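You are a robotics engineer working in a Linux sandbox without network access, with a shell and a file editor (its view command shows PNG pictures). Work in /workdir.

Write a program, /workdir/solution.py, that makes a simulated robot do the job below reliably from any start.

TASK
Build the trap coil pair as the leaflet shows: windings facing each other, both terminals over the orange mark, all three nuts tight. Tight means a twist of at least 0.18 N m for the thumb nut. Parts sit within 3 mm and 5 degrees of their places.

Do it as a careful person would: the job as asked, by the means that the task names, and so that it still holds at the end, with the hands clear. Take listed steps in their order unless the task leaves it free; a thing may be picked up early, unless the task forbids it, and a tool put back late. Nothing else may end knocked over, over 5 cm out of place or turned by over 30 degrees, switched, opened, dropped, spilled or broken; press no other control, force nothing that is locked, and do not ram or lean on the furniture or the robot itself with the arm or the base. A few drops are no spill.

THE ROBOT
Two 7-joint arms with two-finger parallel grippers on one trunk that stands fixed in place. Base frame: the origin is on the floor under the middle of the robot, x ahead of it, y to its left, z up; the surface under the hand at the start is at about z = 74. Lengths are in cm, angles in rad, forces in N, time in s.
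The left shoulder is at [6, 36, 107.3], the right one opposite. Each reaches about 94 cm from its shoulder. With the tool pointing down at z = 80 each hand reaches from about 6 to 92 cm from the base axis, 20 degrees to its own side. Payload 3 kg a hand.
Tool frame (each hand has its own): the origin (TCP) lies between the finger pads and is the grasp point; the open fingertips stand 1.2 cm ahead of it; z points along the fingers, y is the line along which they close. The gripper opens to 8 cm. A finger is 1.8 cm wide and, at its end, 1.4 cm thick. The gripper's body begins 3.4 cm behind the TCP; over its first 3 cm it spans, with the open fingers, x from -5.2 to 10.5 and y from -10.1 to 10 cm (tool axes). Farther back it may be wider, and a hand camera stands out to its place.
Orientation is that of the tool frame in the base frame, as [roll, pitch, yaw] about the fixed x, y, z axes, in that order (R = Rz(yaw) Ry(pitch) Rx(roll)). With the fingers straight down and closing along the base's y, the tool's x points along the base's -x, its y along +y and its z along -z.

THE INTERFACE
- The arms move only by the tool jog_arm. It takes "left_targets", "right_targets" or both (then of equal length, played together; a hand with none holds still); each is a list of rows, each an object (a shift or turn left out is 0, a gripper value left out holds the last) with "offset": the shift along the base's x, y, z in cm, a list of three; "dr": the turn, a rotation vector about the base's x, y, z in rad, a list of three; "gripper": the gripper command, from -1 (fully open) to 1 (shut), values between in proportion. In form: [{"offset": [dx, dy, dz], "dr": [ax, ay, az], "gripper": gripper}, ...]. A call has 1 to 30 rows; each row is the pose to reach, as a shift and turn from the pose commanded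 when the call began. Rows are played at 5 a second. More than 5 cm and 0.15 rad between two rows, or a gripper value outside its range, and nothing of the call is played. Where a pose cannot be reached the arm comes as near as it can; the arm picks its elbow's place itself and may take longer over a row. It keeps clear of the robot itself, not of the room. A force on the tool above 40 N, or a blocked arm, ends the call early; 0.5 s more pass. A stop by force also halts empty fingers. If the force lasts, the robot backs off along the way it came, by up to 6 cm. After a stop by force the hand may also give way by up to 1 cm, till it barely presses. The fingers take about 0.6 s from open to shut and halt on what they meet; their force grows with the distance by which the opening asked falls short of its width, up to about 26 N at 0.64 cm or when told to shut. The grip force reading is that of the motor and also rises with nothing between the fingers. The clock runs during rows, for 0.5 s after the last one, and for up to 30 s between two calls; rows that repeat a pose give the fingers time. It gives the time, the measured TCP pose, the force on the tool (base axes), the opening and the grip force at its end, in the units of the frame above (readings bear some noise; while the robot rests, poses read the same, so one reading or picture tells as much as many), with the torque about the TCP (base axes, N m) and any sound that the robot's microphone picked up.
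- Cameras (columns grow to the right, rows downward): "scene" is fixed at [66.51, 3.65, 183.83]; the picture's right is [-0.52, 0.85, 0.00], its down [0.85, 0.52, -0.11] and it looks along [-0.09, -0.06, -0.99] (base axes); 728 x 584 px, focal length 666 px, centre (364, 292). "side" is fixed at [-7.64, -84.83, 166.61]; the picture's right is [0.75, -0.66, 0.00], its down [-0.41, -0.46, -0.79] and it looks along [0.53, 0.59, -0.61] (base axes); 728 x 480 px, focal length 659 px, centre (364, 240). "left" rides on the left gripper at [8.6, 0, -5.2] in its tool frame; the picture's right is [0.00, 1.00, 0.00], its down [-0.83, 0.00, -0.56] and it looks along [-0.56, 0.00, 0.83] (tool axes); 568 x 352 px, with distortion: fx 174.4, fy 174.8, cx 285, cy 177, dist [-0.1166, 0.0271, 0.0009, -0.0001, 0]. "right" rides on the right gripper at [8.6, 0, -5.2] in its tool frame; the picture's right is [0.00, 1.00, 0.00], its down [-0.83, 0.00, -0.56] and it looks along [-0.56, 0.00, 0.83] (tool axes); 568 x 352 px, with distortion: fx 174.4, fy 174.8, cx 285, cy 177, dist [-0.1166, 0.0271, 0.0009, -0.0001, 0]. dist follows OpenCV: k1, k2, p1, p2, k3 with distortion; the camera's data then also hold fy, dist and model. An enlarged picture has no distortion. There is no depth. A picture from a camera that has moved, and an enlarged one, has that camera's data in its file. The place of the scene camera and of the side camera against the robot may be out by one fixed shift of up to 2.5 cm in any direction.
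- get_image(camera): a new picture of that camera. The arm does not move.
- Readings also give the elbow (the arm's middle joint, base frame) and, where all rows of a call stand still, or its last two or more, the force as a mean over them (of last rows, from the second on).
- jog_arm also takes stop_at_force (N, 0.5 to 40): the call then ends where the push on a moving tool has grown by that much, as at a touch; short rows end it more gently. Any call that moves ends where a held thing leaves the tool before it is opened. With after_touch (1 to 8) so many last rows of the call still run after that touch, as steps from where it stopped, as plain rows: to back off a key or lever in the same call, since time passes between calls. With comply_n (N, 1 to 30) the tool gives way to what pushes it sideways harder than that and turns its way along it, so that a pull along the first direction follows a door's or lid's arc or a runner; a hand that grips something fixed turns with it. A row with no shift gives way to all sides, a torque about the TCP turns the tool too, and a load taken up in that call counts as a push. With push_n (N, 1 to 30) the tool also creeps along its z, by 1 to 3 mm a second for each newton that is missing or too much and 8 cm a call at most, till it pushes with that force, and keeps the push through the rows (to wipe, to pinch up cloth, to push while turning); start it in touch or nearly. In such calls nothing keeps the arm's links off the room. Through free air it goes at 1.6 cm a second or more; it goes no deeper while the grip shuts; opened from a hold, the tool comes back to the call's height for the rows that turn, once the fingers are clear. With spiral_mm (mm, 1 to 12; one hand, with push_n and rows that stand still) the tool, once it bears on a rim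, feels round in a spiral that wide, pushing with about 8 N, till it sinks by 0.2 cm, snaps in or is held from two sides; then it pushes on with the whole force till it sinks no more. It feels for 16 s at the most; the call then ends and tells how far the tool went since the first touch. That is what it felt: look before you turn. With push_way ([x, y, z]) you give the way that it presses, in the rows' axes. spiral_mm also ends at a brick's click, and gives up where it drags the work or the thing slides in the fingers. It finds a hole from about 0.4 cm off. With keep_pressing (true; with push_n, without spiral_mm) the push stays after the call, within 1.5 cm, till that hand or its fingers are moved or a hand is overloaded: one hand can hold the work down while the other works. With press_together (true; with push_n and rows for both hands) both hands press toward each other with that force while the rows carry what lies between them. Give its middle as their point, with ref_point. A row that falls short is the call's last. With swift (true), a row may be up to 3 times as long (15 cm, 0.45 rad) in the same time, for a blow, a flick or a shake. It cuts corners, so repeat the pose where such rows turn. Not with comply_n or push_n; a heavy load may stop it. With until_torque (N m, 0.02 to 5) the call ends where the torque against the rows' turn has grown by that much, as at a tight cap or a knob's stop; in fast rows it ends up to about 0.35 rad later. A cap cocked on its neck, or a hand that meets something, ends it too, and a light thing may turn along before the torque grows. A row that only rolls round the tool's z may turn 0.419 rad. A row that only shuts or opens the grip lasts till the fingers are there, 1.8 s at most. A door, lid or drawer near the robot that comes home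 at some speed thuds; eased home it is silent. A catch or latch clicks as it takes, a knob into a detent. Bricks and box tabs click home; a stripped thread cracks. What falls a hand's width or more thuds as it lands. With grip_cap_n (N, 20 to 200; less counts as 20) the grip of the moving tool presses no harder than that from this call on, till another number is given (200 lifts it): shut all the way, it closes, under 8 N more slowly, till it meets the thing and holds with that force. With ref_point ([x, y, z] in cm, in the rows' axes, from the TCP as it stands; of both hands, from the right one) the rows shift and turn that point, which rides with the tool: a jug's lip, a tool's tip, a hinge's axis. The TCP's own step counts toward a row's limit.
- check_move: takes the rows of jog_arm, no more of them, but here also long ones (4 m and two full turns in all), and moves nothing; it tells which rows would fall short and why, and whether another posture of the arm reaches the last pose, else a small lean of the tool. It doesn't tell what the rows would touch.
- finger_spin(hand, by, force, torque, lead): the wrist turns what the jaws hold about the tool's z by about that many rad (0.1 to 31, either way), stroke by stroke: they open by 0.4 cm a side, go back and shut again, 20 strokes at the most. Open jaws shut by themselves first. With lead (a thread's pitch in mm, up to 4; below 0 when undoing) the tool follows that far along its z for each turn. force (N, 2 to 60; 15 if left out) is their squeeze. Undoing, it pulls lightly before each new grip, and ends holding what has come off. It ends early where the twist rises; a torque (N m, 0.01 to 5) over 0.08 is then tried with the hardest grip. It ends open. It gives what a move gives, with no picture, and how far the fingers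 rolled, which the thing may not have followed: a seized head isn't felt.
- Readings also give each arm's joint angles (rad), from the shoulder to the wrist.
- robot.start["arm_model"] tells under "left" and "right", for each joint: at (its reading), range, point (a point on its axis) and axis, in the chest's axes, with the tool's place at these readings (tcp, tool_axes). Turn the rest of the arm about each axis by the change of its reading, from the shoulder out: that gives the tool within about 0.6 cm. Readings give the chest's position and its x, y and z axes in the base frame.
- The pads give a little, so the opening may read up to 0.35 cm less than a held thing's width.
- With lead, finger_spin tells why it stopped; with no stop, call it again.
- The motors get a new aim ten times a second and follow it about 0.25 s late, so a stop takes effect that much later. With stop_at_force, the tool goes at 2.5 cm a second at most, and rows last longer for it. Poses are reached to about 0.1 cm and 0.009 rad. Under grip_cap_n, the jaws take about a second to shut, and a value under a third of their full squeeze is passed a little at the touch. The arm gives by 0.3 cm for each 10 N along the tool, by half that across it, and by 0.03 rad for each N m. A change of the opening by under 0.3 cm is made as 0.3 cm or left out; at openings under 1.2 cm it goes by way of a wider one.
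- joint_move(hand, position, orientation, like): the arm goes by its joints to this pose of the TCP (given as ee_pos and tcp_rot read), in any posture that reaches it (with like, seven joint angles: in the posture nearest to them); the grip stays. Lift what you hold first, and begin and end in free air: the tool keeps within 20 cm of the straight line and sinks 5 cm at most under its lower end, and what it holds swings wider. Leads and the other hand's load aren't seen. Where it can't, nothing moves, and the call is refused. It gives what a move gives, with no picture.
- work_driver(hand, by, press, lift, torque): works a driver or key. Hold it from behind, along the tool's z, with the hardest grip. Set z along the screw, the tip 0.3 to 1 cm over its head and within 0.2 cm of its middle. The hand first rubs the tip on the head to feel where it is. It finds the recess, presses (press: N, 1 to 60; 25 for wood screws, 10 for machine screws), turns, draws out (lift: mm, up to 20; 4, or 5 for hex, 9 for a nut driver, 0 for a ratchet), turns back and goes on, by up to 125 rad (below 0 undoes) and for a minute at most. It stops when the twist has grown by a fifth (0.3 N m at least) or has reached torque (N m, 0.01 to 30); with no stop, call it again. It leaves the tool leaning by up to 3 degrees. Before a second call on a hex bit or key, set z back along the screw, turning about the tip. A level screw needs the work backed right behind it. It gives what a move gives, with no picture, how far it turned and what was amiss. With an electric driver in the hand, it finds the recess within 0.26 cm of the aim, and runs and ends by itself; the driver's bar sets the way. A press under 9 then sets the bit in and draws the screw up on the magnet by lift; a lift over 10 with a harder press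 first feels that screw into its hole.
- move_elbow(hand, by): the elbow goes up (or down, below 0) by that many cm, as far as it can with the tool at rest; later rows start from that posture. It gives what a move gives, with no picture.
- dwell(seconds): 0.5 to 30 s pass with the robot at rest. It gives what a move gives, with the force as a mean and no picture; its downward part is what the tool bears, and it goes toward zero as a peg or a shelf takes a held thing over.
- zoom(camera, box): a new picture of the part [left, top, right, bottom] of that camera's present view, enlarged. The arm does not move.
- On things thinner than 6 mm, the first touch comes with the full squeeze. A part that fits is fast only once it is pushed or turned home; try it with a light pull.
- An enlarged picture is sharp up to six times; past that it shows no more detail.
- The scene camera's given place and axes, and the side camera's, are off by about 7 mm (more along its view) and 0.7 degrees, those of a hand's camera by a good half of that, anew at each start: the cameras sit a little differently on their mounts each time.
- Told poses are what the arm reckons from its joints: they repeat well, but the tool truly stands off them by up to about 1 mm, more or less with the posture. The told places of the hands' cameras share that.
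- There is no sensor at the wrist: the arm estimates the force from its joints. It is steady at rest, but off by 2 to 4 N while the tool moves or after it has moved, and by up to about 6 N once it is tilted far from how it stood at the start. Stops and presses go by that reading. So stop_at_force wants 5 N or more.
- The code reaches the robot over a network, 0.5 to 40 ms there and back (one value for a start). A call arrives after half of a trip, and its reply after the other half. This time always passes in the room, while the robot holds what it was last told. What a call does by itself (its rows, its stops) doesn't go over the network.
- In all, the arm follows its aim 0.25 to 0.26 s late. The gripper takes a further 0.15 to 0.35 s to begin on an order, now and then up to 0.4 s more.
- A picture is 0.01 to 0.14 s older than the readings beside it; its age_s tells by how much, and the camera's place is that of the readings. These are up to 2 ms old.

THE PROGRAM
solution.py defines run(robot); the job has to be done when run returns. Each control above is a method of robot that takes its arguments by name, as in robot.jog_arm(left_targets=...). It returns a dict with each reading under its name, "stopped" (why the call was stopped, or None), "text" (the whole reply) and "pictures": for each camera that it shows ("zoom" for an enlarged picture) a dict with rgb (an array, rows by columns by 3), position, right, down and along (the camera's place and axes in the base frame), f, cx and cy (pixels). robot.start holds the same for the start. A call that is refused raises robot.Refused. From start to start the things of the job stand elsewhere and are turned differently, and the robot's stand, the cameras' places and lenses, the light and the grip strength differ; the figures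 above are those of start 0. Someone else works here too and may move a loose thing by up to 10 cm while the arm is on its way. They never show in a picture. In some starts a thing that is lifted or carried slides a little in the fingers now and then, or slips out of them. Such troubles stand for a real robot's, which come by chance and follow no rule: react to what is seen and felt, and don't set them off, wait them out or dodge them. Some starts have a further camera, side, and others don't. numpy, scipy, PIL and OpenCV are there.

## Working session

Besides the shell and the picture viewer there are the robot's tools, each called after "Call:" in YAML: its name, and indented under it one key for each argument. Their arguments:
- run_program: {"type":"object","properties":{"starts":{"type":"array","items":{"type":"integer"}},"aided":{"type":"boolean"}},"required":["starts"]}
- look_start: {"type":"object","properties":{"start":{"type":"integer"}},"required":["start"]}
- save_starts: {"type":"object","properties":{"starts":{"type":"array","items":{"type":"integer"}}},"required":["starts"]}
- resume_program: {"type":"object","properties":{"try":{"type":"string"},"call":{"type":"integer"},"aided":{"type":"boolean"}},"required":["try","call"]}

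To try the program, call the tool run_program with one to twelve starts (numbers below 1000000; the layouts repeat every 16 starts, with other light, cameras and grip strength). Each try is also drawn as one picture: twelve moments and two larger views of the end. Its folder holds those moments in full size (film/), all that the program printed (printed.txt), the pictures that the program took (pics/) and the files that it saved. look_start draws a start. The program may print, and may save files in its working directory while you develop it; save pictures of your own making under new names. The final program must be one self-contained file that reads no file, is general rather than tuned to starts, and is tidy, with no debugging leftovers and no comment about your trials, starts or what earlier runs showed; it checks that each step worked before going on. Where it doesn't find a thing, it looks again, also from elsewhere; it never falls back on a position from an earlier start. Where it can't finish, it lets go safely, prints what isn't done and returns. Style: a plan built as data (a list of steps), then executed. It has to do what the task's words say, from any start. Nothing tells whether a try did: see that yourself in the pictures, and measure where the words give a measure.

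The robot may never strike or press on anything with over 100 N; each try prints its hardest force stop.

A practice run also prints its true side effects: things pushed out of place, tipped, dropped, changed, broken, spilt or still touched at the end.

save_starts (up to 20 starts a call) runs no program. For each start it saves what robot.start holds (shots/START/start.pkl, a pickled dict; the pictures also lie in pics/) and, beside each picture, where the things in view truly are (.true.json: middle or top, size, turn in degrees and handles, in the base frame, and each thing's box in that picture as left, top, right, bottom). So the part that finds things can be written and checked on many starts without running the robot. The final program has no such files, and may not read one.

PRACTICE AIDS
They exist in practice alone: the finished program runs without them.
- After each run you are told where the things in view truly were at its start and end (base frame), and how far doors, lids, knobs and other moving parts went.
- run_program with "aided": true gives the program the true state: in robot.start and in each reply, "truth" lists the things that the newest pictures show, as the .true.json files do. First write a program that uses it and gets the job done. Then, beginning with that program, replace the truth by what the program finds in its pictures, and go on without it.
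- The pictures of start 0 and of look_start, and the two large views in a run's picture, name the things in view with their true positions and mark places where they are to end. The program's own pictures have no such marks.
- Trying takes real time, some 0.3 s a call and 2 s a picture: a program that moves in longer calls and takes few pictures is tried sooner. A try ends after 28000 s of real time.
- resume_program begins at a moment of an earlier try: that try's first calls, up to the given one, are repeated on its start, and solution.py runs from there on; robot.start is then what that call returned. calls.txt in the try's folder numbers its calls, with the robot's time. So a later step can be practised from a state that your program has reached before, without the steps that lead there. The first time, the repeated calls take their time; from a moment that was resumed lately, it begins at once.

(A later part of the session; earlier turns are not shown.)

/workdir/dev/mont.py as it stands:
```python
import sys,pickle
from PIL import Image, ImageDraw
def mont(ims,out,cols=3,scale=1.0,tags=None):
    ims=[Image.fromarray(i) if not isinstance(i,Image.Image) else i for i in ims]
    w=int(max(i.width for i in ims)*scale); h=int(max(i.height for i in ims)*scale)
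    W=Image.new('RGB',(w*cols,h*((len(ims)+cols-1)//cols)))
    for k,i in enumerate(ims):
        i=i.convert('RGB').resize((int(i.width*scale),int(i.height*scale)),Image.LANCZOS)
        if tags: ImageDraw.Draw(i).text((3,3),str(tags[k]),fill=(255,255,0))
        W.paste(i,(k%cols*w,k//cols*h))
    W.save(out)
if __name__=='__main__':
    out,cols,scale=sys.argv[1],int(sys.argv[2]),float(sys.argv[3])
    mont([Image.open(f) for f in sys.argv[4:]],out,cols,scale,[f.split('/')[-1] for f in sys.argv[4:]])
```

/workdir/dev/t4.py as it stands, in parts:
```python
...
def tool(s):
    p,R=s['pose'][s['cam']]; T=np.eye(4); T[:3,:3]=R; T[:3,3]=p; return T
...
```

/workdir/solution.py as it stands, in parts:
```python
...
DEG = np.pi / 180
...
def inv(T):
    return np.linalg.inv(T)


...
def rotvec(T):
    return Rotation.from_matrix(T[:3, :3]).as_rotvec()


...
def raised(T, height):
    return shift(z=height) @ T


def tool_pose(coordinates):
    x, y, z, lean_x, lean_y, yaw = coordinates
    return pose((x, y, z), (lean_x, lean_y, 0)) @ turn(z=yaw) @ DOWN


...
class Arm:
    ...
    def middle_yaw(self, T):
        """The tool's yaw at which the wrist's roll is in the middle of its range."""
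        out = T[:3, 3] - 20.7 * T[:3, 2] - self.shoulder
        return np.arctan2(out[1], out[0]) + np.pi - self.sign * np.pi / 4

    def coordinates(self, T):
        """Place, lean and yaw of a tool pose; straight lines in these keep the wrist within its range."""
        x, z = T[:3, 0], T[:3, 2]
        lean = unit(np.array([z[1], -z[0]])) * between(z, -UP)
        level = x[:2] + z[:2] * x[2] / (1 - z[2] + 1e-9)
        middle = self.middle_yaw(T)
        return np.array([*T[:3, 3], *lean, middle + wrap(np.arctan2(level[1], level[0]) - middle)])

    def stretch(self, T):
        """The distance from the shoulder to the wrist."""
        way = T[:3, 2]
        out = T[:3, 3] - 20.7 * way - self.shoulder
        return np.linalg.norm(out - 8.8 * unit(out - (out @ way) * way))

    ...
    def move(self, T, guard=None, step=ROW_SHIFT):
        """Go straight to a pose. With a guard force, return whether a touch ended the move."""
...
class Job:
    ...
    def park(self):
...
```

Call:
run_program:
  starts: [0,1,12]
  aided: true

```text
start 0: the program ran to its end; ended at 151 s after 96 calls; force stops 0; side effects: none; picture: runs/010_start0/film.png
truly, at the start (base frame, cm): coil base middle [56.6, -2.9, 79.2], turned -101.0 degrees; trap coil middle [52.1, 23.1, 74.9], turned 139.0 degrees; science cell middle [43.4, 0.1, 76.8], turned 53.0 degrees; trap coil middle [52.4, -22.1, 74.9], turned 85.0 degrees; coil spacer middle [67.6, 24.4, 77.9], turned -90.0 degrees; coil spacer middle [67.6, 19.6, 77.9], turned -90.0 degrees; coil spacer middle [67.5, 14.8, 77.9], turned -90.0 degrees; thumb nut middle [65.1, -29.2, 74.7], turned 28.0 degrees; thumb nut middle [81.3, -30.1, 74.7], turned -62.0 degrees; thumb nut middle [68.9,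 -10.4, 74.7], turned 52.0 degrees; spacer stand middle [67.6, 19.6, 75.1], turned -90.0 degrees; green plug middle [58.1, 35.2, 74.6], turned -90.0 degrees; green plug middle [58.1, 41.8, 74.6], turned -90.0 degrees; green patch lead middle [47.1, 38.5, 74.3]; coil leaflet middle [84.0, -3.6, 87.3], turned -96.0 degrees; red plug middle [58.1, 49.2, 74.6], turned -90.0 degrees
truly, at the end (base frame, cm): coil base middle [56.6, -2.9, 79.2], turned -101.0 degrees; trap coil middle [56.6, -3.0, 76.4], turned -101.0 degrees; science cell middle [56.1, -2.9, 77.7], turned -101.0 degrees; trap coil middle [52.4, -22.1, 74.9], turned 85.0 degrees; coil spacer middle [67.6, 24.4, 77.9], turned -90.0 degrees; coil spacer middle [67.6, 19.6, 77.9], turned -90.0 degrees; coil spacer middle [67.5, 14.8, 77.9], turned -90.0 degrees; thumb nut middle [65.1, -29.2, 74.7], turned 28.0 degrees; thumb nut middle [81.3, -30.1, 74.7], turned -62.0 degrees; thumb nut middle [68.9, -10.4, 74.7], turned 52.0 degrees; coil leaflet middle [84.0, -3.6, 87.3], turned -96.0 degrees; spacer stand middle [67.6, 19.6, 75.1], turned -90.0 degrees; green plug middle [58.1, 35.2, 74.6], turned -90.0 degrees; silver end plate middle [63.5, -67.5, 75.0], turned -90.0 degrees; cage rod middle [71.5, -71.9, 80.6], turned -90.0 degrees; green patch lead middle [47.1, 38.5, 74.3]
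The coil pair is built.

start 1: the program ran to its end; ended at 137 s after 97 calls; force stops 0; side effects: none; picture: runs/010_start1/film.png
truly, at the start (base frame, cm): coil base middle [72.1, -8.3, 79.2], turned -79.0 degrees; trap coil middle [65.1, 17.2, 74.9], turned -102.0 degrees; science cell middle [80.5, -25.0, 76.8], turned 114.0 degrees; trap coil middle [61.7, -28.7, 74.9], turned 80.0 degrees; coil spacer middle [80.8, 16.4, 77.9], turned -64.0 degrees; coil spacer middle [83.0, 12.1, 77.9], turned -64.0 degrees; coil spacer middle [85.1, 7.8, 77.9], turned -64.0 degrees; thumb nut middle [86.0, -10.1, 74.7], turned -113.0 degrees; thumb nut middle [72.0, 5.7, 74.7], turned 37.0 degrees; thumb nut middle [55.6, -9.9, 74.7], turned 24.0 degrees; green patch lead middle [62.1, 33.5, 74.3]; green plug middle [73.1, 30.2, 74.6], turned -90.0 degrees
truly, at the end (base frame, cm): coil base middle [72.1, -8.3, 79.2], turned -79.0 degrees; trap coil middle [72.1, -8.3, 76.4], turned -79.0 degrees; science cell middle [84.5, -23.1, 75.4], turned 115.0 degrees; trap coil middle [61.7, -28.7, 74.9], turned 80.0 degrees; coil spacer middle [80.8, 16.4, 77.9], turned -64.0 degrees; coil spacer middle [83.0, 12.1, 77.9], turned -64.0 degrees; coil spacer middle [85.1, 7.8, 77.9], turned -64.0 degrees; thumb nut middle [86.0, -10.1, 74.7], turned -113.0 degrees; thumb nut middle [72.0, 5.7, 74.7], turned 37.0 degrees; thumb nut middle [55.6, -9.9, 74.7], turned 24.0 degrees; red patch lead middle [62.1, 47.5, 74.3]; green patch lead middle [62.1, 33.5, 74.3]; red plug middle [73.1, 50.8, 74.6], turned -90.0 degrees; red plug middle [73.1, 44.2, 74.6], turned -90.0 degrees
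put on the cell: the cell slipped out of the right hand
put on the cell: neither hand can take the cell
put on the cell: neither hand can take the cell
put on the cell: neither hand can take the cell
put on the cell: neither hand can take the cell
Not done: put on the cell

start 12: the program ran to its end; ended at 155 s after 101 calls; force stops 0; side effects: none; picture: runs/010_start12/film.png
truly, at the start (base frame, cm): coil base middle [62.6, 7.1, 79.2], turned -86.0 degrees; trap coil middle [57.8, 25.2, 74.9], turned 91.0 degrees; science cell middle [46.6, 6.6, 76.8], turned -150.0 degrees; trap coil middle [59.2, -14.0, 74.9], turned 88.0 degrees; coil spacer middle [68.2, 29.4, 77.9], turned -91.0 degrees; coil spacer middle [68.1, 24.6, 77.9], turned -91.0 degrees; coil spacer middle [68.0, 19.8, 77.9], turned -91.0 degrees; thumb nut middle [44.1, 1.2, 74.7], turned -79.0 degrees; thumb nut middle [78.9, -16.4, 74.7], turned 160.0 degrees; thumb nut middle [40.8, -7.9, 74.7], turned 30.0 degrees; spacer stand middle [68.1, 24.6, 75.1], turned -91.0 degrees; green plug middle [58.1, 45.2, 74.6], turned -90.0 degrees; coil leaflet middle [85.0, 13.4, 87.3], turned -97.0 degrees; green plug middle [58.1, 51.8, 74.6], turned -90.0 degrees; green patch lead middle [47.1, 48.5, 74.3]; red plug middle [58.1, 59.2, 74.6], turned -90.0 degrees
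truly, at the end (base frame, cm): coil base middle [62.6, 7.1, 79.2], turned -86.0 degrees; trap coil middle [62.6, 7.1, 76.4], turned -86.0 degrees; science cell middle [62.1, 7.1, 77.7], turned 94.0 degrees; trap coil middle [59.2, -14.0, 74.9], turned 88.0 degrees; coil spacer middle [68.2, 29.4, 77.9], turned -91.0 degrees; coil spacer middle [68.1, 24.6, 77.9], turned -91.0 degrees; coil spacer middle [68.0, 19.8, 77.9], turned -91.0 degrees; thumb nut middle [44.1, 1.2, 74.7], turned -79.0 degrees; thumb nut middle [78.9, -16.4, 74.7], turned 160.0 degrees; thumb nut middle [40.8, -7.9, 74.7], turned 30.0 degrees; spacer stand middle [68.1, 24.6, 75.1], turned -91.0 degrees; coil leaflet middle [85.0, 13.4, 87.3], turned -97.0 degrees; silver end plate middle [63.5, -57.5, 75.0], turned -90.0 degrees; red cage plate middle [63.5, -66.0, 74.6], turned -90.0 degrees; green plug middle [58.1, 45.2, 74.6], turned -90.0 degrees; cage rod middle [71.5, -61.9, 80.6], turned -90.0 degrees
The coil pair is built.
```

```bash
cd /workdir && cut -c1-210 runs/010_start0/log.txt | grep -v "search_"; echo; grep -v "search_\|calibrate_" runs/010_start1/log.txt | cut -c1-230 | sed -n '8,60p'
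```

```text
[0] == calibrate the left camera
[10]  fit 003_calibrate_lower_coil [52.76 23.41 74.11] [ -0.   -0.2 139.2] d[ 0.31 -1.12  0.11] r[0.1 0.1 0.2] e0.82 c0.78 s1.00 m0.71 0.2s
[14]  fit 004_calibrate_lower_coil [52.29 23.13 74.09] [  0.1  -0.  139.4] d[-0.47 -0.28  0.09] r[-0.1  0.1  0.2] e0.73 c0.73 s1.00 m0.61 0.3s
[16]  fit 005_calibrate_lower_coil [52.3  23.15 74.11] [  0.2  -0.3 139. ] d[-0.45 -0.26  0.11] r[ 0.1  0.3 -0.2] e0.66 c0.76 s1.00 m0.57 0.3s
[23]  fit 006_calibrate_lower_coil [52.49 23.85 74.12] [ -0.4  -0.  139.8] d[-0.27  0.44  0.12] r[ 0.3 -0.2  0.6] e0.73 c0.85 s1.00 m0.66 0.3s
[25]  fit 007_calibrate_lower_coil [52.5  23.87 74.13] [ -0.2   0.1 139.6] d[-0.25  0.46  0.13] r[ 0.1 -0.2  0.4] e0.75 c0.82 s1.00 m0.67 0.3s
[25] mount [-0.25 -0.21 -0.04] [ 0.21 -0.02 -0.07] [52.4 23.5 74. ] [  0.    0.  139.5]
[25] == calibrate the right camera
[32]  fit 008_calibrate_upper_coil [ 51.68 -22.43  74.72] [  0.2   0.5 -95.3] d[-0.02 -0.78  0.72] r[ 0.5 -0.3  0.3] e0.91 c0.95 s1.00 m0.88 0.2s
[35]  fit 009_calibrate_upper_coil [ 51.31 -21.78  74.73] [  0.3  -0.2 -95.3] d[-0.37  0.65  0.73] r[-0.2 -0.3  0. ] e0.86 c0.91 s1.00 m0.81 0.3s
[37]  fit 010_calibrate_upper_coil [ 51.27 -21.74  74.72] [  0.2  -0.1 -95.3] d[-0.41  0.68  0.72] r[-0.1 -0.2  0. ] e0.80 c0.89 s1.00 m0.75 0.3s
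[44]  fit 011_calibrate_upper_coil [ 52.34 -22.07  74.63] [  0.8   0.9 -95.2] d[0.66 0.35 0.63] r[ 0.8 -0.9  0.1] e0.66 c0.76 s1.00 m0.56 0.3s
[46]  fit 012_calibrate_upper_coil [ 52.29 -22.09  74.7 ] [ -0.8   0.1 -95.1] d[0.61 0.34 0.7 ] r[0.1 0.8 0.2] e0.81 c0.83 s1.00 m0.73 0.3s
[46] mount [0.12 0.13 0.91] [ 0.32 -0.13  0.24] [ 51.8  -21.93  74.  ] [  0.    0.  -95.5]
[46] == align the scene camera
[52] == put on the lower coil
[52] best_move 4.2s True
[52] pick left lower coil [52.41 23.51 74.  ] [  0.    0.  139.1] tool [54.67 20.71 75.95  0.11 -0.13  0.72]
[63]    l 2  [39.95, 51.99, 103.97] [-3.136, -0.004, -3.14] F [0.5, -0.5, -0.3] op 4.0  
[68]  fit 027_measure_lower_coil [52.37 23.5  74.  ] [  0.    0.  139.4] d[-0.04 -0.01  0.  ] r[0.  0.  0.4] e0.72 c0.66 s1.00 m0.58 0.3s
[75]    l 15 {'stop_at_force': 12} [54.65, 20.69, 75.93] [3.14, -0.173, 0.721] F [0.0, -0.4, 0.9] op 4.0  
[77]    l 2 {'grip_cap_n': 200.0} [54.66, 20.69, 75.93] [3.142, -0.171, 0.717] F [1.3, -0.2, 1.2] op 2.48  
[77]  fit 028_measure_lower_coil [52.35 23.51 74.  ] [  0.    0.  140.4] d[-0.02  0.01  0.  ] r[0.  0.  0.9] e0.62 c0.77 s0.85 m0.53 0.2s
[77]  fit 029_fit_in_hand_lower_coil [52.36 23.52 73.97] [ -0.9   0.1 140.3] d[ 0.01  0.01 -0.03] r[ 0.7 -0.6 -0.1] e0.63 c0.77 s0.84 m0.55 0.2s
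[79] insert 
[86]  fit 030_fit_in_hand_lower_coil [55.91 -2.72 85.92] [  -2.3    1.  -101.8] d[-0.14  0.08 -0.06] r[ 1.7  1.8 -0.2] e0.64 c0.86 s0.85 m0.59 0.2s
[86]   grip change [0.13 0.02 0.05] [-1.   1.4 -0. ]
[88]  fit 031_measure_assembly [55.99 -2.85 74.  ] [   0.     0.  -101.1] d[ 0.02 -0.08  0.  ] r[0.  0.  0.4] e0.84 c0.66 s0.79 m0.67 0.2s
[93]    l 5 {'stop_at_force': 10} [57.51, 0.56, 86.84] [-3.121, -0.143, 2.786] F [0.0, 0.2, -4.8] op 2.46  
[98]    l 16 {'stop_at_force': 7} [57.42, 0.5, 81.92] [-3.124, -0.149, 2.785] F [-0.2, -0.6, -4.6] op 2.46  
[102]    l 16 {'stop_at_force': 7} [57.46, 0.49, 77.49] [-3.119, -0.143, 2.782] F [0.8, 0.6, -2.2] op 2.46 stopped in row 16 (left hand): the force on the tool changed by as much as was asked; the commanded pos
[102] release 
[103]    l 2  [57.46, 0.49, 77.5] [-3.119, -0.143, 2.782] F [0.4, 0.0, 0.5] op 3.66  
[107]  fit 032_offset_from_seat_assembly [55.99 -2.83 74.  ] [   0.    0. -101.] d[-0.    0.02  0.  ] r[0. 0. 0.] e0.82 c0.83 s0.78 m0.74 0.1s
[107]  fit 033_offset_from_seat_lower_coil [56.   -2.87 75.56] [  -0.2   -0.  -101.3] d[ 0.01 -0.04 -0.24] r[ 0.   0.2 -0. ] e0.70 c0.73 s0.84 m0.59 0.2s
[107]   offset [0.04 0.02 0.06] [-0.2 -0.  -0.2]
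[107] == put on the cell
[111]  fit 034_confirm_assembly [55.95 -2.81 74.  ] [   0.     0.  -101.4] d[-0.04  0.02  0.  ] r[ 0.   0.  -0.4] e0.85 c0.44 s1.00 m0.56 0.3s
[111] best_move 0.2s True
[111] pick left cell [43.24  0.15 74.  ] [  0.    0.  -36.5] tool [43.2   0.18 79.2  -0.1  -0.14  2.5 ]
[113]    l 2  [40.02, 52.01, 103.94] [-3.14, -0.004, -3.14] F [0.1, -1.7, -0.1] op 3.96  
[117]  fit 035_measure_cell [43.29  0.12 74.  ] [  0.    0.  -36.3] d[ 0.04 -0.03  0.  ] r[0.  0.  0.2] e0.94 c0.82 s1.00 m0.84 0.2s
[123]    l 12 {'stop_at_force': 12} [43.27, 0.1, 79.27] [-3.136, 0.175, 2.508] F [0.1, -2.1, 1.1] op 3.96  
[125]    l 2 {'grip_cap_n': 20} [43.27, 0.11, 79.27] [-3.136, 0.175, 2.508] F [0.2, -1.1, 1.3] op 2.37  
[125]  fit 036_measure_cell [43.31  0.07 74.  ] [  0.    0.  -35.7] d[ 0.02 -0.05  0.  ] r[0.  0.  0.6] e0.87 c0.85 s0.93 m0.79 0.1s
[125]  fit 037_fit_in_hand_cell [43.35  0.03 73.99] [ -0.1  -1.2 -35.8] d[ 0.04 -0.04 -0.01] r[-0.7 -0.9 -0.1] e0.90 c0.86 s0.93 m0.82 0.1s
[127] insert 
[136]  fit 038_fit_in_hand_cell [55.73 -2.75 86.09] [ -0.1  -2.9 168.1] d[-0.23  0.01 -0.01] r[ 0.5  2.8 -0.3] e0.78 c0.90 s0.93 m0.74 0.1s
[136]   grip change [-0.16  0.05  0.03] [-0.1 -1.7  0.2]
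[136]  fit 039_measure_assembly [56.03 -2.84 74.  ] [   0.    0. -101.] d[ 0.08 -0.03  0.  ] r[0.  0.  0.5] e0.75 c0.56 s1.00 m0.55 0.5s
[143]    l 13 {'stop_at_force': 10} [56.04, -2.83, 81.42] [-3.133, 0.142, -0.194] F [1.0, -0.2, 1.1] op 2.37  
[145]    l 7 {'stop_at_force': 7} [56.07, -2.84, 80.17] [-3.135, 0.147, -0.195] F [-0.8, -2.0, 0.0] op 2.37 stopped in row 7 (left hand): the force on the tool changed by as much as was asked; the commanded pos
[145] release 
[147]    l 2  [56.06, -2.84, 80.17] [-3.135, 0.147, -0.195] F [-0.9, -2.3, -0.3] op 3.47  
[150]  fit 040_offset_from_seat_assembly [56.05 -2.84 74.  ] [   0.     0.  -101.1] d[ 0.02 -0.01  0.  ] r[ 0.   0.  -0.1] e0.77 c0.56 s0.86 m0.57 0.3s
[150]  fit 041_offset_from_seat_cell [55.99 -2.88 74.93] [  0.4  -0.7 169.2] d[-0.05 -0.03 -0.27] r[-0.3  0.7 -0. ] e0.84 c1.00 s0.76 m0.84 0.1s
[150]   offset [ 0.04 -0.04  0.03] [  0.4  -0.7 -89.7]
[150] end

[54] == put on the lower coil
[54] best_move 2.5s True
[54] pick right lower coil [64.58 17.33 74.  ] [   0.     0.  -102.3] tool [63.95 13.79 75.95  0.04  0.17  2.93]
[62]    r 2  [39.97, -51.98, 103.98] [-3.138, -0.001, 3.136] F [2.8, 1.2, -0.7] op 4.0  
[67]  fit 030_measure_lower_coil [64.54 17.38 74.  ] [   0.     0.  -101.6] d[-0.05  0.05  0.  ] r[0.  0.  0.7] e0.70 c0.80 s1.00 m0.61 0.3s
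[74]    r 15 {'stop_at_force': 12} [63.99, 13.82, 75.99] [-3.138, -0.178, 2.941] F [0.2, 0.9, -0.3] op 4.0  
[76]    r 2 {'grip_cap_n': 200.0} [63.99, 13.79, 75.99] [-3.137, -0.178, 2.941] F [-0.4, -1.5, 1.1] op 2.55  
[76]  fit 031_measure_lower_coil [64.56 17.44 74.  ] [   0.     0.  -101.9] d[0.02 0.06 0.  ] r[ 0.   0.  -0.3] e0.59 c0.85 s0.83 m0.53 0.2s
[76]  fit 032_fit_in_hand_lower_coil [64.54 17.46 73.91] [  -1.5   -0.1 -101.7] d[-0.02  0.02 -0.09] r[0.2 1.4 0.3] e0.56 c0.84 s0.82 m0.51 0.2s
[78] insert 
[84]  fit 033_fit_in_hand_lower_coil [71.65 -8.32 85.94] [ -1.2   0.1 -78.6] d[ 0.    0.05 -0.11] r[-0.3  1.4  0. ] e0.59 c0.80 s0.81 m0.52 0.2s
[84]   grip change [-0.04  0.03  0.01] [-0.1 -0.1  0.2]
[86]  fit 034_measure_assembly [71.57 -8.31 74.  ] [  0.    0.  -78.2] d[0.   0.05 0.  ] r[0.  0.  0.6] e0.77 c0.71 s0.68 m0.64 0.3s
[89]    r 5 {'stop_at_force': 10} [72.54, -11.91, 86.98] [-3.134, -0.18, -2.927] F [0.9, 0.0, -3.1] op 2.55  
[96]    r 16 {'stop_at_force': 7} [72.45, -11.94, 82.02] [-3.137, -0.178, -2.931] F [1.5, 3.0, -3.2] op 2.55  
[99]    r 16 {'stop_at_force': 7} [72.53, -11.92, 77.57] [-3.134, -0.174, -2.929] F [0.7, 1.1, -1.9] op 2.55 stopped in row 15 (right hand): the force on the tool changed by as much as was asked; the commanded pose now  
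[99] release 
[101]    r 2  [72.53, -11.92, 77.58] [-3.134, -0.174, -2.929] F [0.3, -0.3, 0.9] op 3.63  
[105]  fit 035_offset_from_seat_assembly [71.52 -8.3  74.  ] [  0.    0.  -78.2] d[-0.05  0.01  0.  ] r[0.  0.  0.1] e0.84 c0.77 s0.66 m0.73 0.1s
[105]  fit 036_offset_from_seat_lower_coil [71.58 -8.33 75.47] [ -0.3  -0.2 -78.4] d[ 0.06 -0.02 -0.33] r[-0.3  0.3 -0. ] e0.63 c0.70 s0.74 m0.51 0.1s
[105]   offset [ 0.04  0.06 -0.03] [-0.3 -0.2 -0.3]
[105] == put on the cell
[109]  fit 037_confirm_cell [ 80.35 -25.01  74.  ] [ 0.   0.  21.8] d[-0.1   0.01  0.  ] r[ 0.   0.  -1.4] e0.66 c0.71 s1.00 m0.55 0.0s
[109] best_move 0.1s True
[109] pick right cell [ 80.35 -25.01  74.  ] [ 0.   0.  21.8] tool [ 80.3  -25.03  79.2    0.06  -0.16   3.52]
[111]    r 2  [39.98, -51.91, 103.99] [3.14, -0.004, -3.14] F [1.6, 0.8, 0.4] op 3.92  
[115]  fit 038_measure_cell [ 80.46 -24.97  74.  ] [ 0.   0.  24.5] d[0.11 0.03 0.  ] r[0.  0.  2.7] e0.89 c0.93 s1.00 m0.85 0.2s
[121]    r 12 {'stop_at_force': 12} [80.39, -25.0, 79.24] [-3.141, 0.173, -2.714] F [2.5, 0.5, 1.1] op 3.92  
[123]    r 2 {'grip_cap_n': 20} [80.43, -25.0, 79.28] [-3.139, 0.18, -2.714] F [3.1, -0.3, 1.6] op 2.37  
[123]  fit 039_measure_cell [ 80.42 -24.91  74.  ] [ 0.   0.  24.5] d[-0.04  0.06  0.  ] r[ 0.  0. -0.] e0.80 c0.92 s0.95 m0.76 0.1s
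[123]  fit 040_fit_in_hand_cell [ 80.52 -24.87  73.98] [-0.4 -1.9 24.9] d[ 0.11  0.04 -0.02] r[ 0.5 -1.9  0.4] e0.87 c0.95 s0.95 m0.84 0.1s
[125] insert 
[126]    r 7  [80.35, -25.0, 86.11] [-3.14, 0.178, -2.712] F [2.4, -0.4, 0.3] op 0.0 stopped in row 3 (right hand): the held thing left the tool; the commanded pose is now the measured one 
[126] TROUBLE Trouble('the cell slipped out of the right hand') read < jog < glide < move < travel
[126] == making safe
[126] make_safe 
[128]    r 2  [80.36, -25.01, 86.12] [-3.14, 0.178, -2.712] F [2.5, 0.0, -1.1] op 3.59  
[129] == put on the cell
[133] best_move 0.0s False
[133] best_move 0.0s False
[133] TROUBLE Trouble('neither hand can take the cell') mount < act
[133] == making safe
[133] make_safe 
[133] == put on the cell
[133] best_move 0.0s False
[133] best_move 0.0s False
[133] TROUBLE Trouble('neither hand can take the cell') mount < act
[133] == making safe
[133] make_safe 
[133] == put on the cell
[133] best_move 0.0s False
[133] best_move 0.0s False
[133] TROUBLE Trouble('neither hand can take the cell') mount < act
```

```bash
cd /workdir && grep "search_" runs/010_start1/log.txt | cut -c1-200 | tail -32; ls runs/010_start1 | grep -c .; du -sh runs/010_start1; python dev/mont.py tmp/a.png 3 1 $(ls runs/010_start1/dbg_04[1-9]*.jpg | head -6)
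```

```text
[6]  fit 001_search_upper_coil [ 60.95 -27.72  75.78] [  0.    0.  -99.4] d[ 0.25 -0.22  1.78] r[ -0.   -0.  -99.4] e0.86 c0.93 s1.00 m0.83 0.3s
[6]  fit 002_search_lower_coil [63.97 18.39 75.62] [   0.     0.  -101.7] d[-0.33 -0.61  1.62] r[  -0.    -0.  -101.7] e0.69 c0.83 s1.00 m0.62 0.5s
[29]  fit 010_search_lower_coil [63.97 18.39 75.63] [   0.     0.  -101.7] d[-0.33 -0.61  1.63] r[  -0.    -0.  -101.7] e0.70 c0.83 s1.00 m0.63 0.5s
[54]  fit 016_search_upper_coil [ 60.95 -27.72  75.78] [  0.    0.  -99.4] d[ 0.25 -0.22  1.78] r[ -0.   -0.  -99.4] e0.87 c0.93 s1.00 m0.83 0.3s
[54]  fit 017_search_lower_coil [63.97 18.4  75.62] [   0.     0.  -101.7] d[-0.33 -0.6   1.62] r[  -0.    -0.  -101.7] e0.70 c0.83 s1.00 m0.63 0.5s
[54]  fit 018_search_leaflet [91.01 -5.43 73.87] [0.  0.  3.7] d[ 0.71  0.72 -0.13] r[ 0.   0.  -0.3] e0.75 c0.88 s0.65 m0.69 0.1s
[54]  fit 019_search_assembly [71.59 -8.36 73.93] [  0.    0.  -78.9] d[-1.01  0.19 -0.07] r[  0.    0.  -78.9] e0.80 c0.70 s1.00 m0.65 0.2s
[54]  fit 020_search_upper_coil [ 61.2  -28.58  73.64] [  0.    0.  -99.9] d[ 0.3  -1.13 -0.36] r[ -0.   -0.  -99.9] e0.84 c0.94 s1.00 m0.81 0.4s
[54]  fit 021_search_lower_coil [64.68 17.51 73.44] [   0.     0.  -102.3] d[-0.12 -0.04 -0.56] r[  -0.    -0.  -102.3] e0.68 c0.83 s1.00 m0.61 0.6s
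[54]  fit 022_search_spacer_stand [83.17 12.27 73.43] [  0.    0.  116.2] d[ 0.37  0.42 -0.57] r[ 0.   0.  -3.8] e0.88 c0.81 s1.00 m0.78 0.2s
[54]  fit 023_search_spacer [85.06  7.74 74.8 ] [  0.    0.  116.2] d[-0.02 -0.08  0.  ] r[ 0.  0. -0.] e0.88 c0.99 s0.87 m0.87 0.0s
[54]  fit 024_search_spacer [82.94 12.04 74.8 ] [  0.    0.  116.2] d[-0.02 -0.08  0.  ] r[ 0.  0. -0.] e0.91 c0.99 s0.87 m0.90 0.1s
[54]  fit 025_search_spacer [80.82 16.35 74.8 ] [  0.    0.  116.2] d[-0.02 -0.08  0.  ] r[ 0.  0. -0.] e0.99 c0.99 s0.87 m0.98 0.1s
[54]  fit 026_search_nut [55.54 -9.93 74.  ] [0. 0. 0.] d[-0.26 -0.18  0.  ] r[0. 0. 0.] e0.67 c0.95 s1.00 m0.66 0.0s
[54]  fit 027_search_nut [ 85.98 -10.13  74.  ] [0. 0. 0.] d[-0.12 -0.08  0.  ] r[0. 0. 0.] e0.83 c1.00 s1.00 m0.83 0.1s
[54]  fit 028_search_nut [72.01  5.72 74.  ] [0. 0. 0.] d[-0.29 -0.13  0.  ] r[0. 0. 0.] e0.86 c1.00 s1.00 m0.86 0.1s
[54]  fit 029_search_cell [ 80.45 -25.01  74.  ] [ 0.   0.  23.2] d[-0.85 -0.26  0.  ] r[ 0.   0.  23.2] e0.70 c0.69 s1.00 m0.57 0.2s
[133]  fit 041_search_cell [ 82.74 -23.26  74.  ] [ 0.   0.  27.1] d[-0.36 -0.31  0.  ] r[ 0.   0.  27.1] e0.25 c0.68 s1.00 m0.20 0.2s
[133]  fit 042_search_cell [ 93.41 -25.43  74.  ] [0.  0.  3.7] d[ 0.71 -0.08  0.  ] r[0.  0.  3.7] e0.28 c0.85 s0.57 m0.25 0.2s
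[133]  fit 043_search_cell [ 81.88 -24.22  75.55] [-180.    86.3 -155.8] d[-0.01 -0.54  0.  ] r[-0.   0.   9.2] e0.75 c0.78 s1.00 m0.65 0.2s
93
70M	runs/010_start1
```

View /workdir/tmp/a.png

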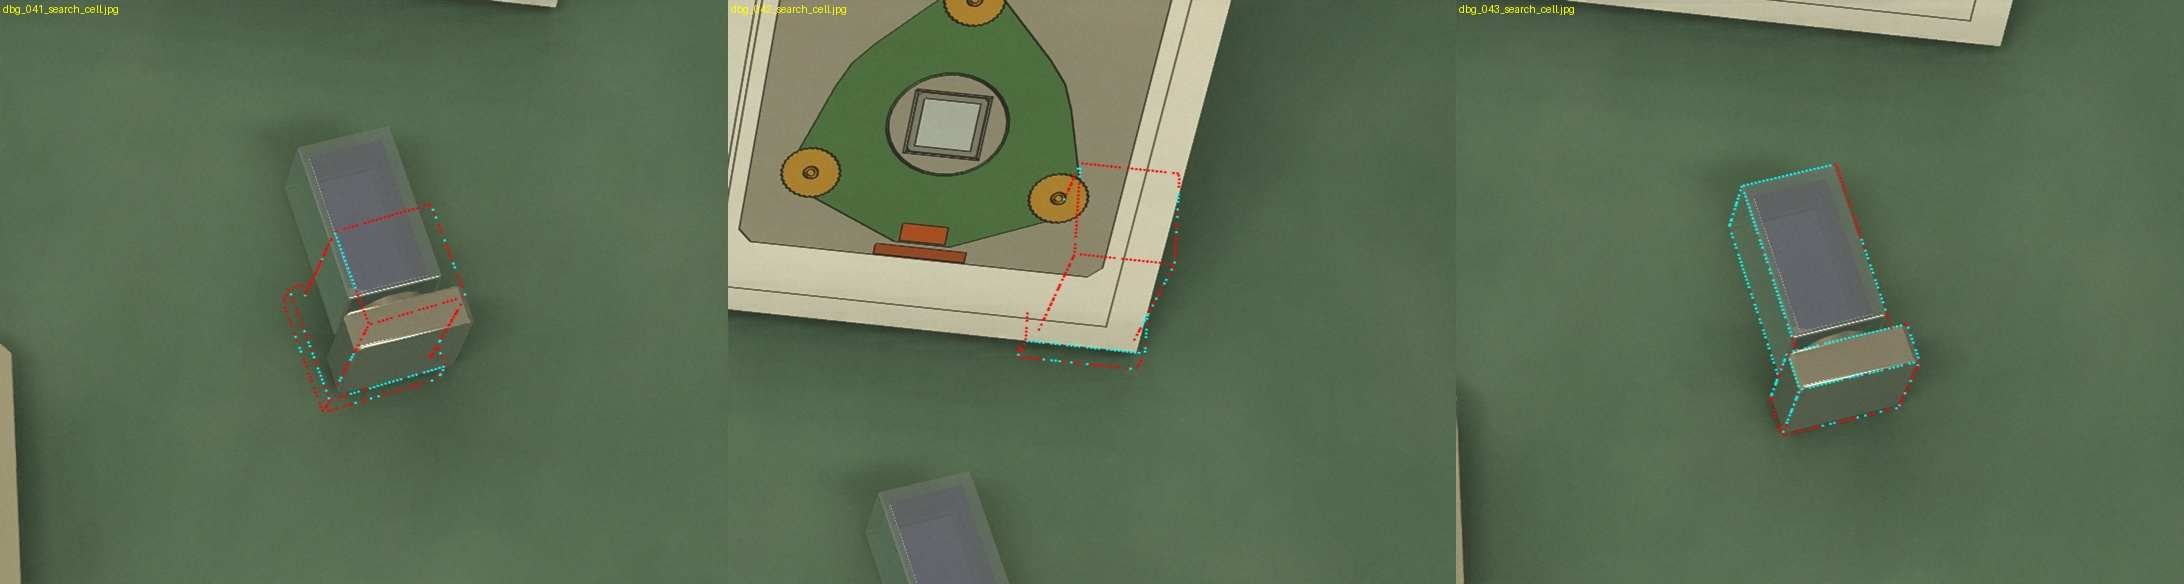

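```bash
cd /workdir && cat parts/*.py > solution.py && cat >> solution.py <<'E'
def run(robot):
    job=Job(robot); job.park(); arm=job.arms[1]
    arm.move(tool_pose((52,-12,96,0,0,np.pi)))
    out=open('log.txt','w'); first=True
    for place in ((50,-5,80),(70,-8,82)):
      for lean in (30,42,54):
        for d in range(0,360,45):   # direction the fingers point to
          res=[]
          for cam in (0,180):
            ax=np.array([np.sin(d*DEG),-np.cos(d*DEG)])*lean*DEG
            T=tool_pose((*place,*ax,(d+cam)*DEG))
            a,b=arm.coordinates(arm.tool),arm.coordinates(raised(T,12))
            P=[tool_pose(a+(b-a)*s) for s in np.linspace(0,1,7)[1:]]+[T]
            r=robot.check_move(right_targets=[dict(offset=(Q[:3,3]-arm.tool[:3,3]).tolist(),dr=rotvec(Q@inv(arm.tool)).tolist()) for Q in P])
            if first: print(r.keys(),r['text'],file=out); first=False
            t=' '.join(l for l in r['text'].split('\n') if not l.startswith(('clock','left','right_','chest')))
            print(place,lean,d,cam,'roll',round((b[5]-arm.middle_yaw(T))/DEG),'str',round(arm.stretch(T)),round(arm.stretch(raised(T,12))),'|',t[:260],file=out,flush=True)
E
```

```text
(no output)
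```

Call:
run_program:
  starts: [1]

```text
start 1: the program ran to its end; ended at 10 s after 99 calls; force stops 0; side effects: none; picture: runs/011_start1/film.png
truly, at the start (base frame, cm): coil base middle [72.1, -8.3, 79.2], turned -79.0 degrees; trap coil middle [65.1, 17.2, 74.9], turned -102.0 degrees; science cell middle [80.5, -25.0, 76.8], turned 114.0 degrees; trap coil middle [61.7, -28.7, 74.9], turned 80.0 degrees; coil spacer middle [80.8, 16.4, 77.9], turned -64.0 degrees; coil spacer middle [83.0, 12.1, 77.9], turned -64.0 degrees; coil spacer middle [85.1, 7.8, 77.9], turned -64.0 degrees; thumb nut middle [86.0, -10.1, 74.7], turned -113.0 degrees; thumb nut middle [72.0, 5.7, 74.7], turned 37.0 degrees; thumb nut middle [55.6, -9.9, 74.7], turned 24.0 degrees; green patch lead middle [62.1, 33.5, 74.3]; green plug middle [73.1, 30.2, 74.6], turned -90.0 degrees
truly, at the end (base frame, cm): coil base middle [72.1, -8.3, 79.2], turned -79.0 degrees; trap coil middle [65.1, 17.2, 74.9], turned -102.0 degrees; science cell middle [80.5, -25.0, 76.8], turned 114.0 degrees; trap coil middle [61.7, -28.7, 74.9], turned 80.0 degrees; coil spacer middle [80.8, 16.4, 77.9], turned -64.0 degrees; coil spacer middle [83.0, 12.1, 77.9], turned -64.0 degrees; coil spacer middle [85.1, 7.8, 77.9], turned -64.0 degrees; thumb nut middle [86.0, -10.1, 74.7], turned -113.0 degrees; thumb nut middle [72.0, 5.7, 74.7], turned 37.0 degrees; thumb nut middle [55.6, -9.9, 74.7], turned 24.0 degrees; red patch lead middle [62.1, 47.5, 74.3]; green patch lead middle [62.1, 33.5, 74.3]; red plug middle [73.1, 50.8, 74.6], turned -90.0 degrees; spacer stand middle [83.0, 12.1, 75.1], turned -64.0 degrees; red plug middle [73.1, 44.2, 74.6], turned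 -90.0 degrees
```

```bash
cd /workdir && f=$(ls -d runs/* | tail -1)/log.txt; head -c 900 $f; echo; grep "^(" $f | cut -d'|' -f2 | sed 's/[-0-9.]\+/N/g' | sort | uniq -c | sort -rn | head
```

```text
dict_keys(['stopped', 'text', 'every row is in reach', 'pictures']) every row is in reach
(50, -5, 80) 30 0 0 roll 92 str 40 38 | every row is in reach
(50, -5, 80) 30 0 180 roll -88 str 40 38 | every row is in reach
(50, -5, 80) 30 45 0 roll 147 str 38 36 | right hand would fall short: row 5, 6 (row 5: joint 7 at its end (1 is at the shoulder); short by 0.1 cm and 0.471 rad; another posture of the arm reaches the last pose)
(50, -5, 80) 30 45 180 roll -33 str 38 36 | every row is in reach
(50, -5, 80) 30 90 0 roll -160 str 41 40 | every row is in reach
(50, -5, 80) 30 90 180 roll 20 str 41 40 | every row is in reach
(50, -5, 80) 30 135 0 roll -115 str 48 48 | every row is in reach
(50, -5, 80) 30 135 180 roll 65 str 48 48 | every row is in reach
(50, -5, 80) 30 180 0 roll -75 str 55 55 | every row is in reach
(50, -5, 80) 30 180 180 roll 105 str 55 55 | every row is in reach
(50, -5, 80
     79  every row is in reach
      4  right hand would fall short: row N, N, N (row N: joint N, N at its end (N is at the shoulder); short by N cm and N rad; another posture of the arm reaches the last pose)
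      3  right hand would fall short: row N, N, N (row N: the arm is stretched; short by N cm and N rad; no clear posture reaches the last pose from here)
      3  right hand would fall short: row N, N (row N: the arm is stretched; short by N cm and N rad; no clear posture reaches the last pose from here; it does with the tool turned by [N, N, N] rad about the base axes)
      3  right hand would fall short: row N, N (row N: joint N at its end (N is at the shoulder); short by N cm and N rad; another posture of the arm reaches the last pose)
      2  right hand would fall short: row N, N (row N: joint N, N at its end (N is at the shoulder); short by N cm and N rad; another posture of the arm reaches the last pose)
      1  right hand would fall short: row N, N, N (row N: joint N, N at its end (N is at the shoulder); short by N cm and N rad; no clear posture reaches the last pose from here; it does with the tool turned by [N, N, N] rad about the base axes)
      1  right hand would fall short: row N, N, N (row N: joint N, N at its end (N is at the shoulder); short by N cm and N rad; no clear posture reaches the last pose from here)
```

```bash
cd /workdir && ls -la . parts dev runs && wc -l parts/*
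```

```text
.:
total 108
drwxr-xr-x  9 agent agent  4096 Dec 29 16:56 .
drwxr-xr-x 22 root  root   4096 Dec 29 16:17 ..
drwxr-xr-x  2 agent agent  4096 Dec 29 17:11 dev
drwxr-xr-x  2 agent agent  4096 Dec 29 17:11 parts
drwxr-xr-x  2 agent agent  4096 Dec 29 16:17 pics
drwxr-xr-x 18 agent agent  4096 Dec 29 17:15 runs
drwxr-xr-x 32 agent agent  4096 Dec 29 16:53 shots
-rw-r--r--  1 agent agent 68648 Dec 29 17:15 solution.py
drwxr-xr-x  3 agent agent  4096 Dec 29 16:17 start0
drwxr-xr-x  2 agent agent  4096 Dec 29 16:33 tmp

dev:
total 68
drwxr-xr-x 2 agent agent 4096 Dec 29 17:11 .
drwxr-xr-x 9 agent agent 4096 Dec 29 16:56 ..
-rwxr-xr-x 1 agent agent  250 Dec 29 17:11 build.sh
-rw-r--r-- 1 agent agent 1299 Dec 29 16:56 dv.py
-rw-r--r-- 1 agent agent 1435 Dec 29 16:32 geo0.py
-rw-r--r-- 1 agent agent 4996 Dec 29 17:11 hook.py
-rw-r--r-- 1 agent agent  404 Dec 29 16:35 last.py
-rw-r--r-- 1 agent agent 3551 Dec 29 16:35 lib0.py
-rw-r--r-- 1 agent agent  773 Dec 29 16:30 mont.py
-rw-r--r-- 1 agent agent 1439 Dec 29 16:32 t1.py
-rw-r--r-- 1 agent agent 1681 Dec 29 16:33 t2.py
-rw-r--r-- 1 agent agent 2080 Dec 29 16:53 t3.py
-rw-r--r-- 1 agent agent 2149 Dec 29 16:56 t4.py
-rw-r--r-- 1 agent agent 1165 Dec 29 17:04 t5.py
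-rw-r--r-- 1 agent agent 1473 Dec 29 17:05 t6.py
-rw-r--r-- 1 agent agent  748 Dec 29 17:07 t7.py

parts:
total 92
drwxr-xr-x 2 agent agent  4096 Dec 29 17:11 .
drwxr-xr-x 9 agent agent  4096 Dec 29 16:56 ..
-rw-r--r-- 1 agent agent  1619 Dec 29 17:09 00_head.py
-rw-r--r-- 1 agent agent 11289 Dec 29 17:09 10_shapes.py
-rw-r--r-- 1 agent agent 16917 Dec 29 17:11 20_vision.py
-rw-r--r-- 1 agent agent  3094 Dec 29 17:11 30_kinds.py
-rw-r--r-- 1 agent agent  7513 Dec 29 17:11 40_robot.py
-rw-r--r-- 1 agent agent  8339 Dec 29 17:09 50_bench.py
-rw-r--r-- 1 agent agent 16914 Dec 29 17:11 60_job.py
-rw-r--r-- 1 agent agent  1868 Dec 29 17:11 70_plan.py

runs:
total 72
drwxr-xr-x 18 agent agent 4096 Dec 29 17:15 .
drwxr-xr-x  9 agent agent 4096 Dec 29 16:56 ..
drwxr-xr-x  4 agent agent 4096 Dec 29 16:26 002_start0
drwxr-xr-x  4 agent agent 4096 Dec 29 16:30 003_start0
drwxr-xr-x  4 agent agent 4096 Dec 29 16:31 004_start0
drwxr-xr-x  4 agent agent 4096 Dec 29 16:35 005_start0
drwxr-xr-x  4 agent agent 4096 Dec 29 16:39 006_start0
drwxr-xr-x  4 agent agent 4096 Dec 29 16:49 007_start0
drwxr-xr-x  4 agent agent 4096 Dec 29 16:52 008_start1
drwxr-xr-x  4 agent agent 4096 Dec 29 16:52 008_start10
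drwxr-xr-x  4 agent agent 4096 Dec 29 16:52 008_start19
drwxr-xr-x  4 agent agent 4096 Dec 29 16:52 008_start28
drwxr-xr-x  4 agent agent 4096 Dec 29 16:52 008_start5
drwxr-xr-x  4 agent agent 4096 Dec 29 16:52 008_start9
drwxr-xr-x  4 agent agent 4096 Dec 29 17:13 010_start0
drwxr-xr-x  4 agent agent 4096 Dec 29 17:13 010_start1
drwxr-xr-x  4 agent agent 4096 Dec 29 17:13 010_start12
drwxr-xr-x  4 agent agent 4096 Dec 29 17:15 011_start1
   71 parts/00_head.py
  221 parts/10_shapes.py
  319 parts/20_vision.py
   77 parts/30_kinds.py
  154 parts/40_robot.py
  180 parts/50_bench.py
  338 parts/60_job.py
   52 parts/70_plan.py
 1412 total
```

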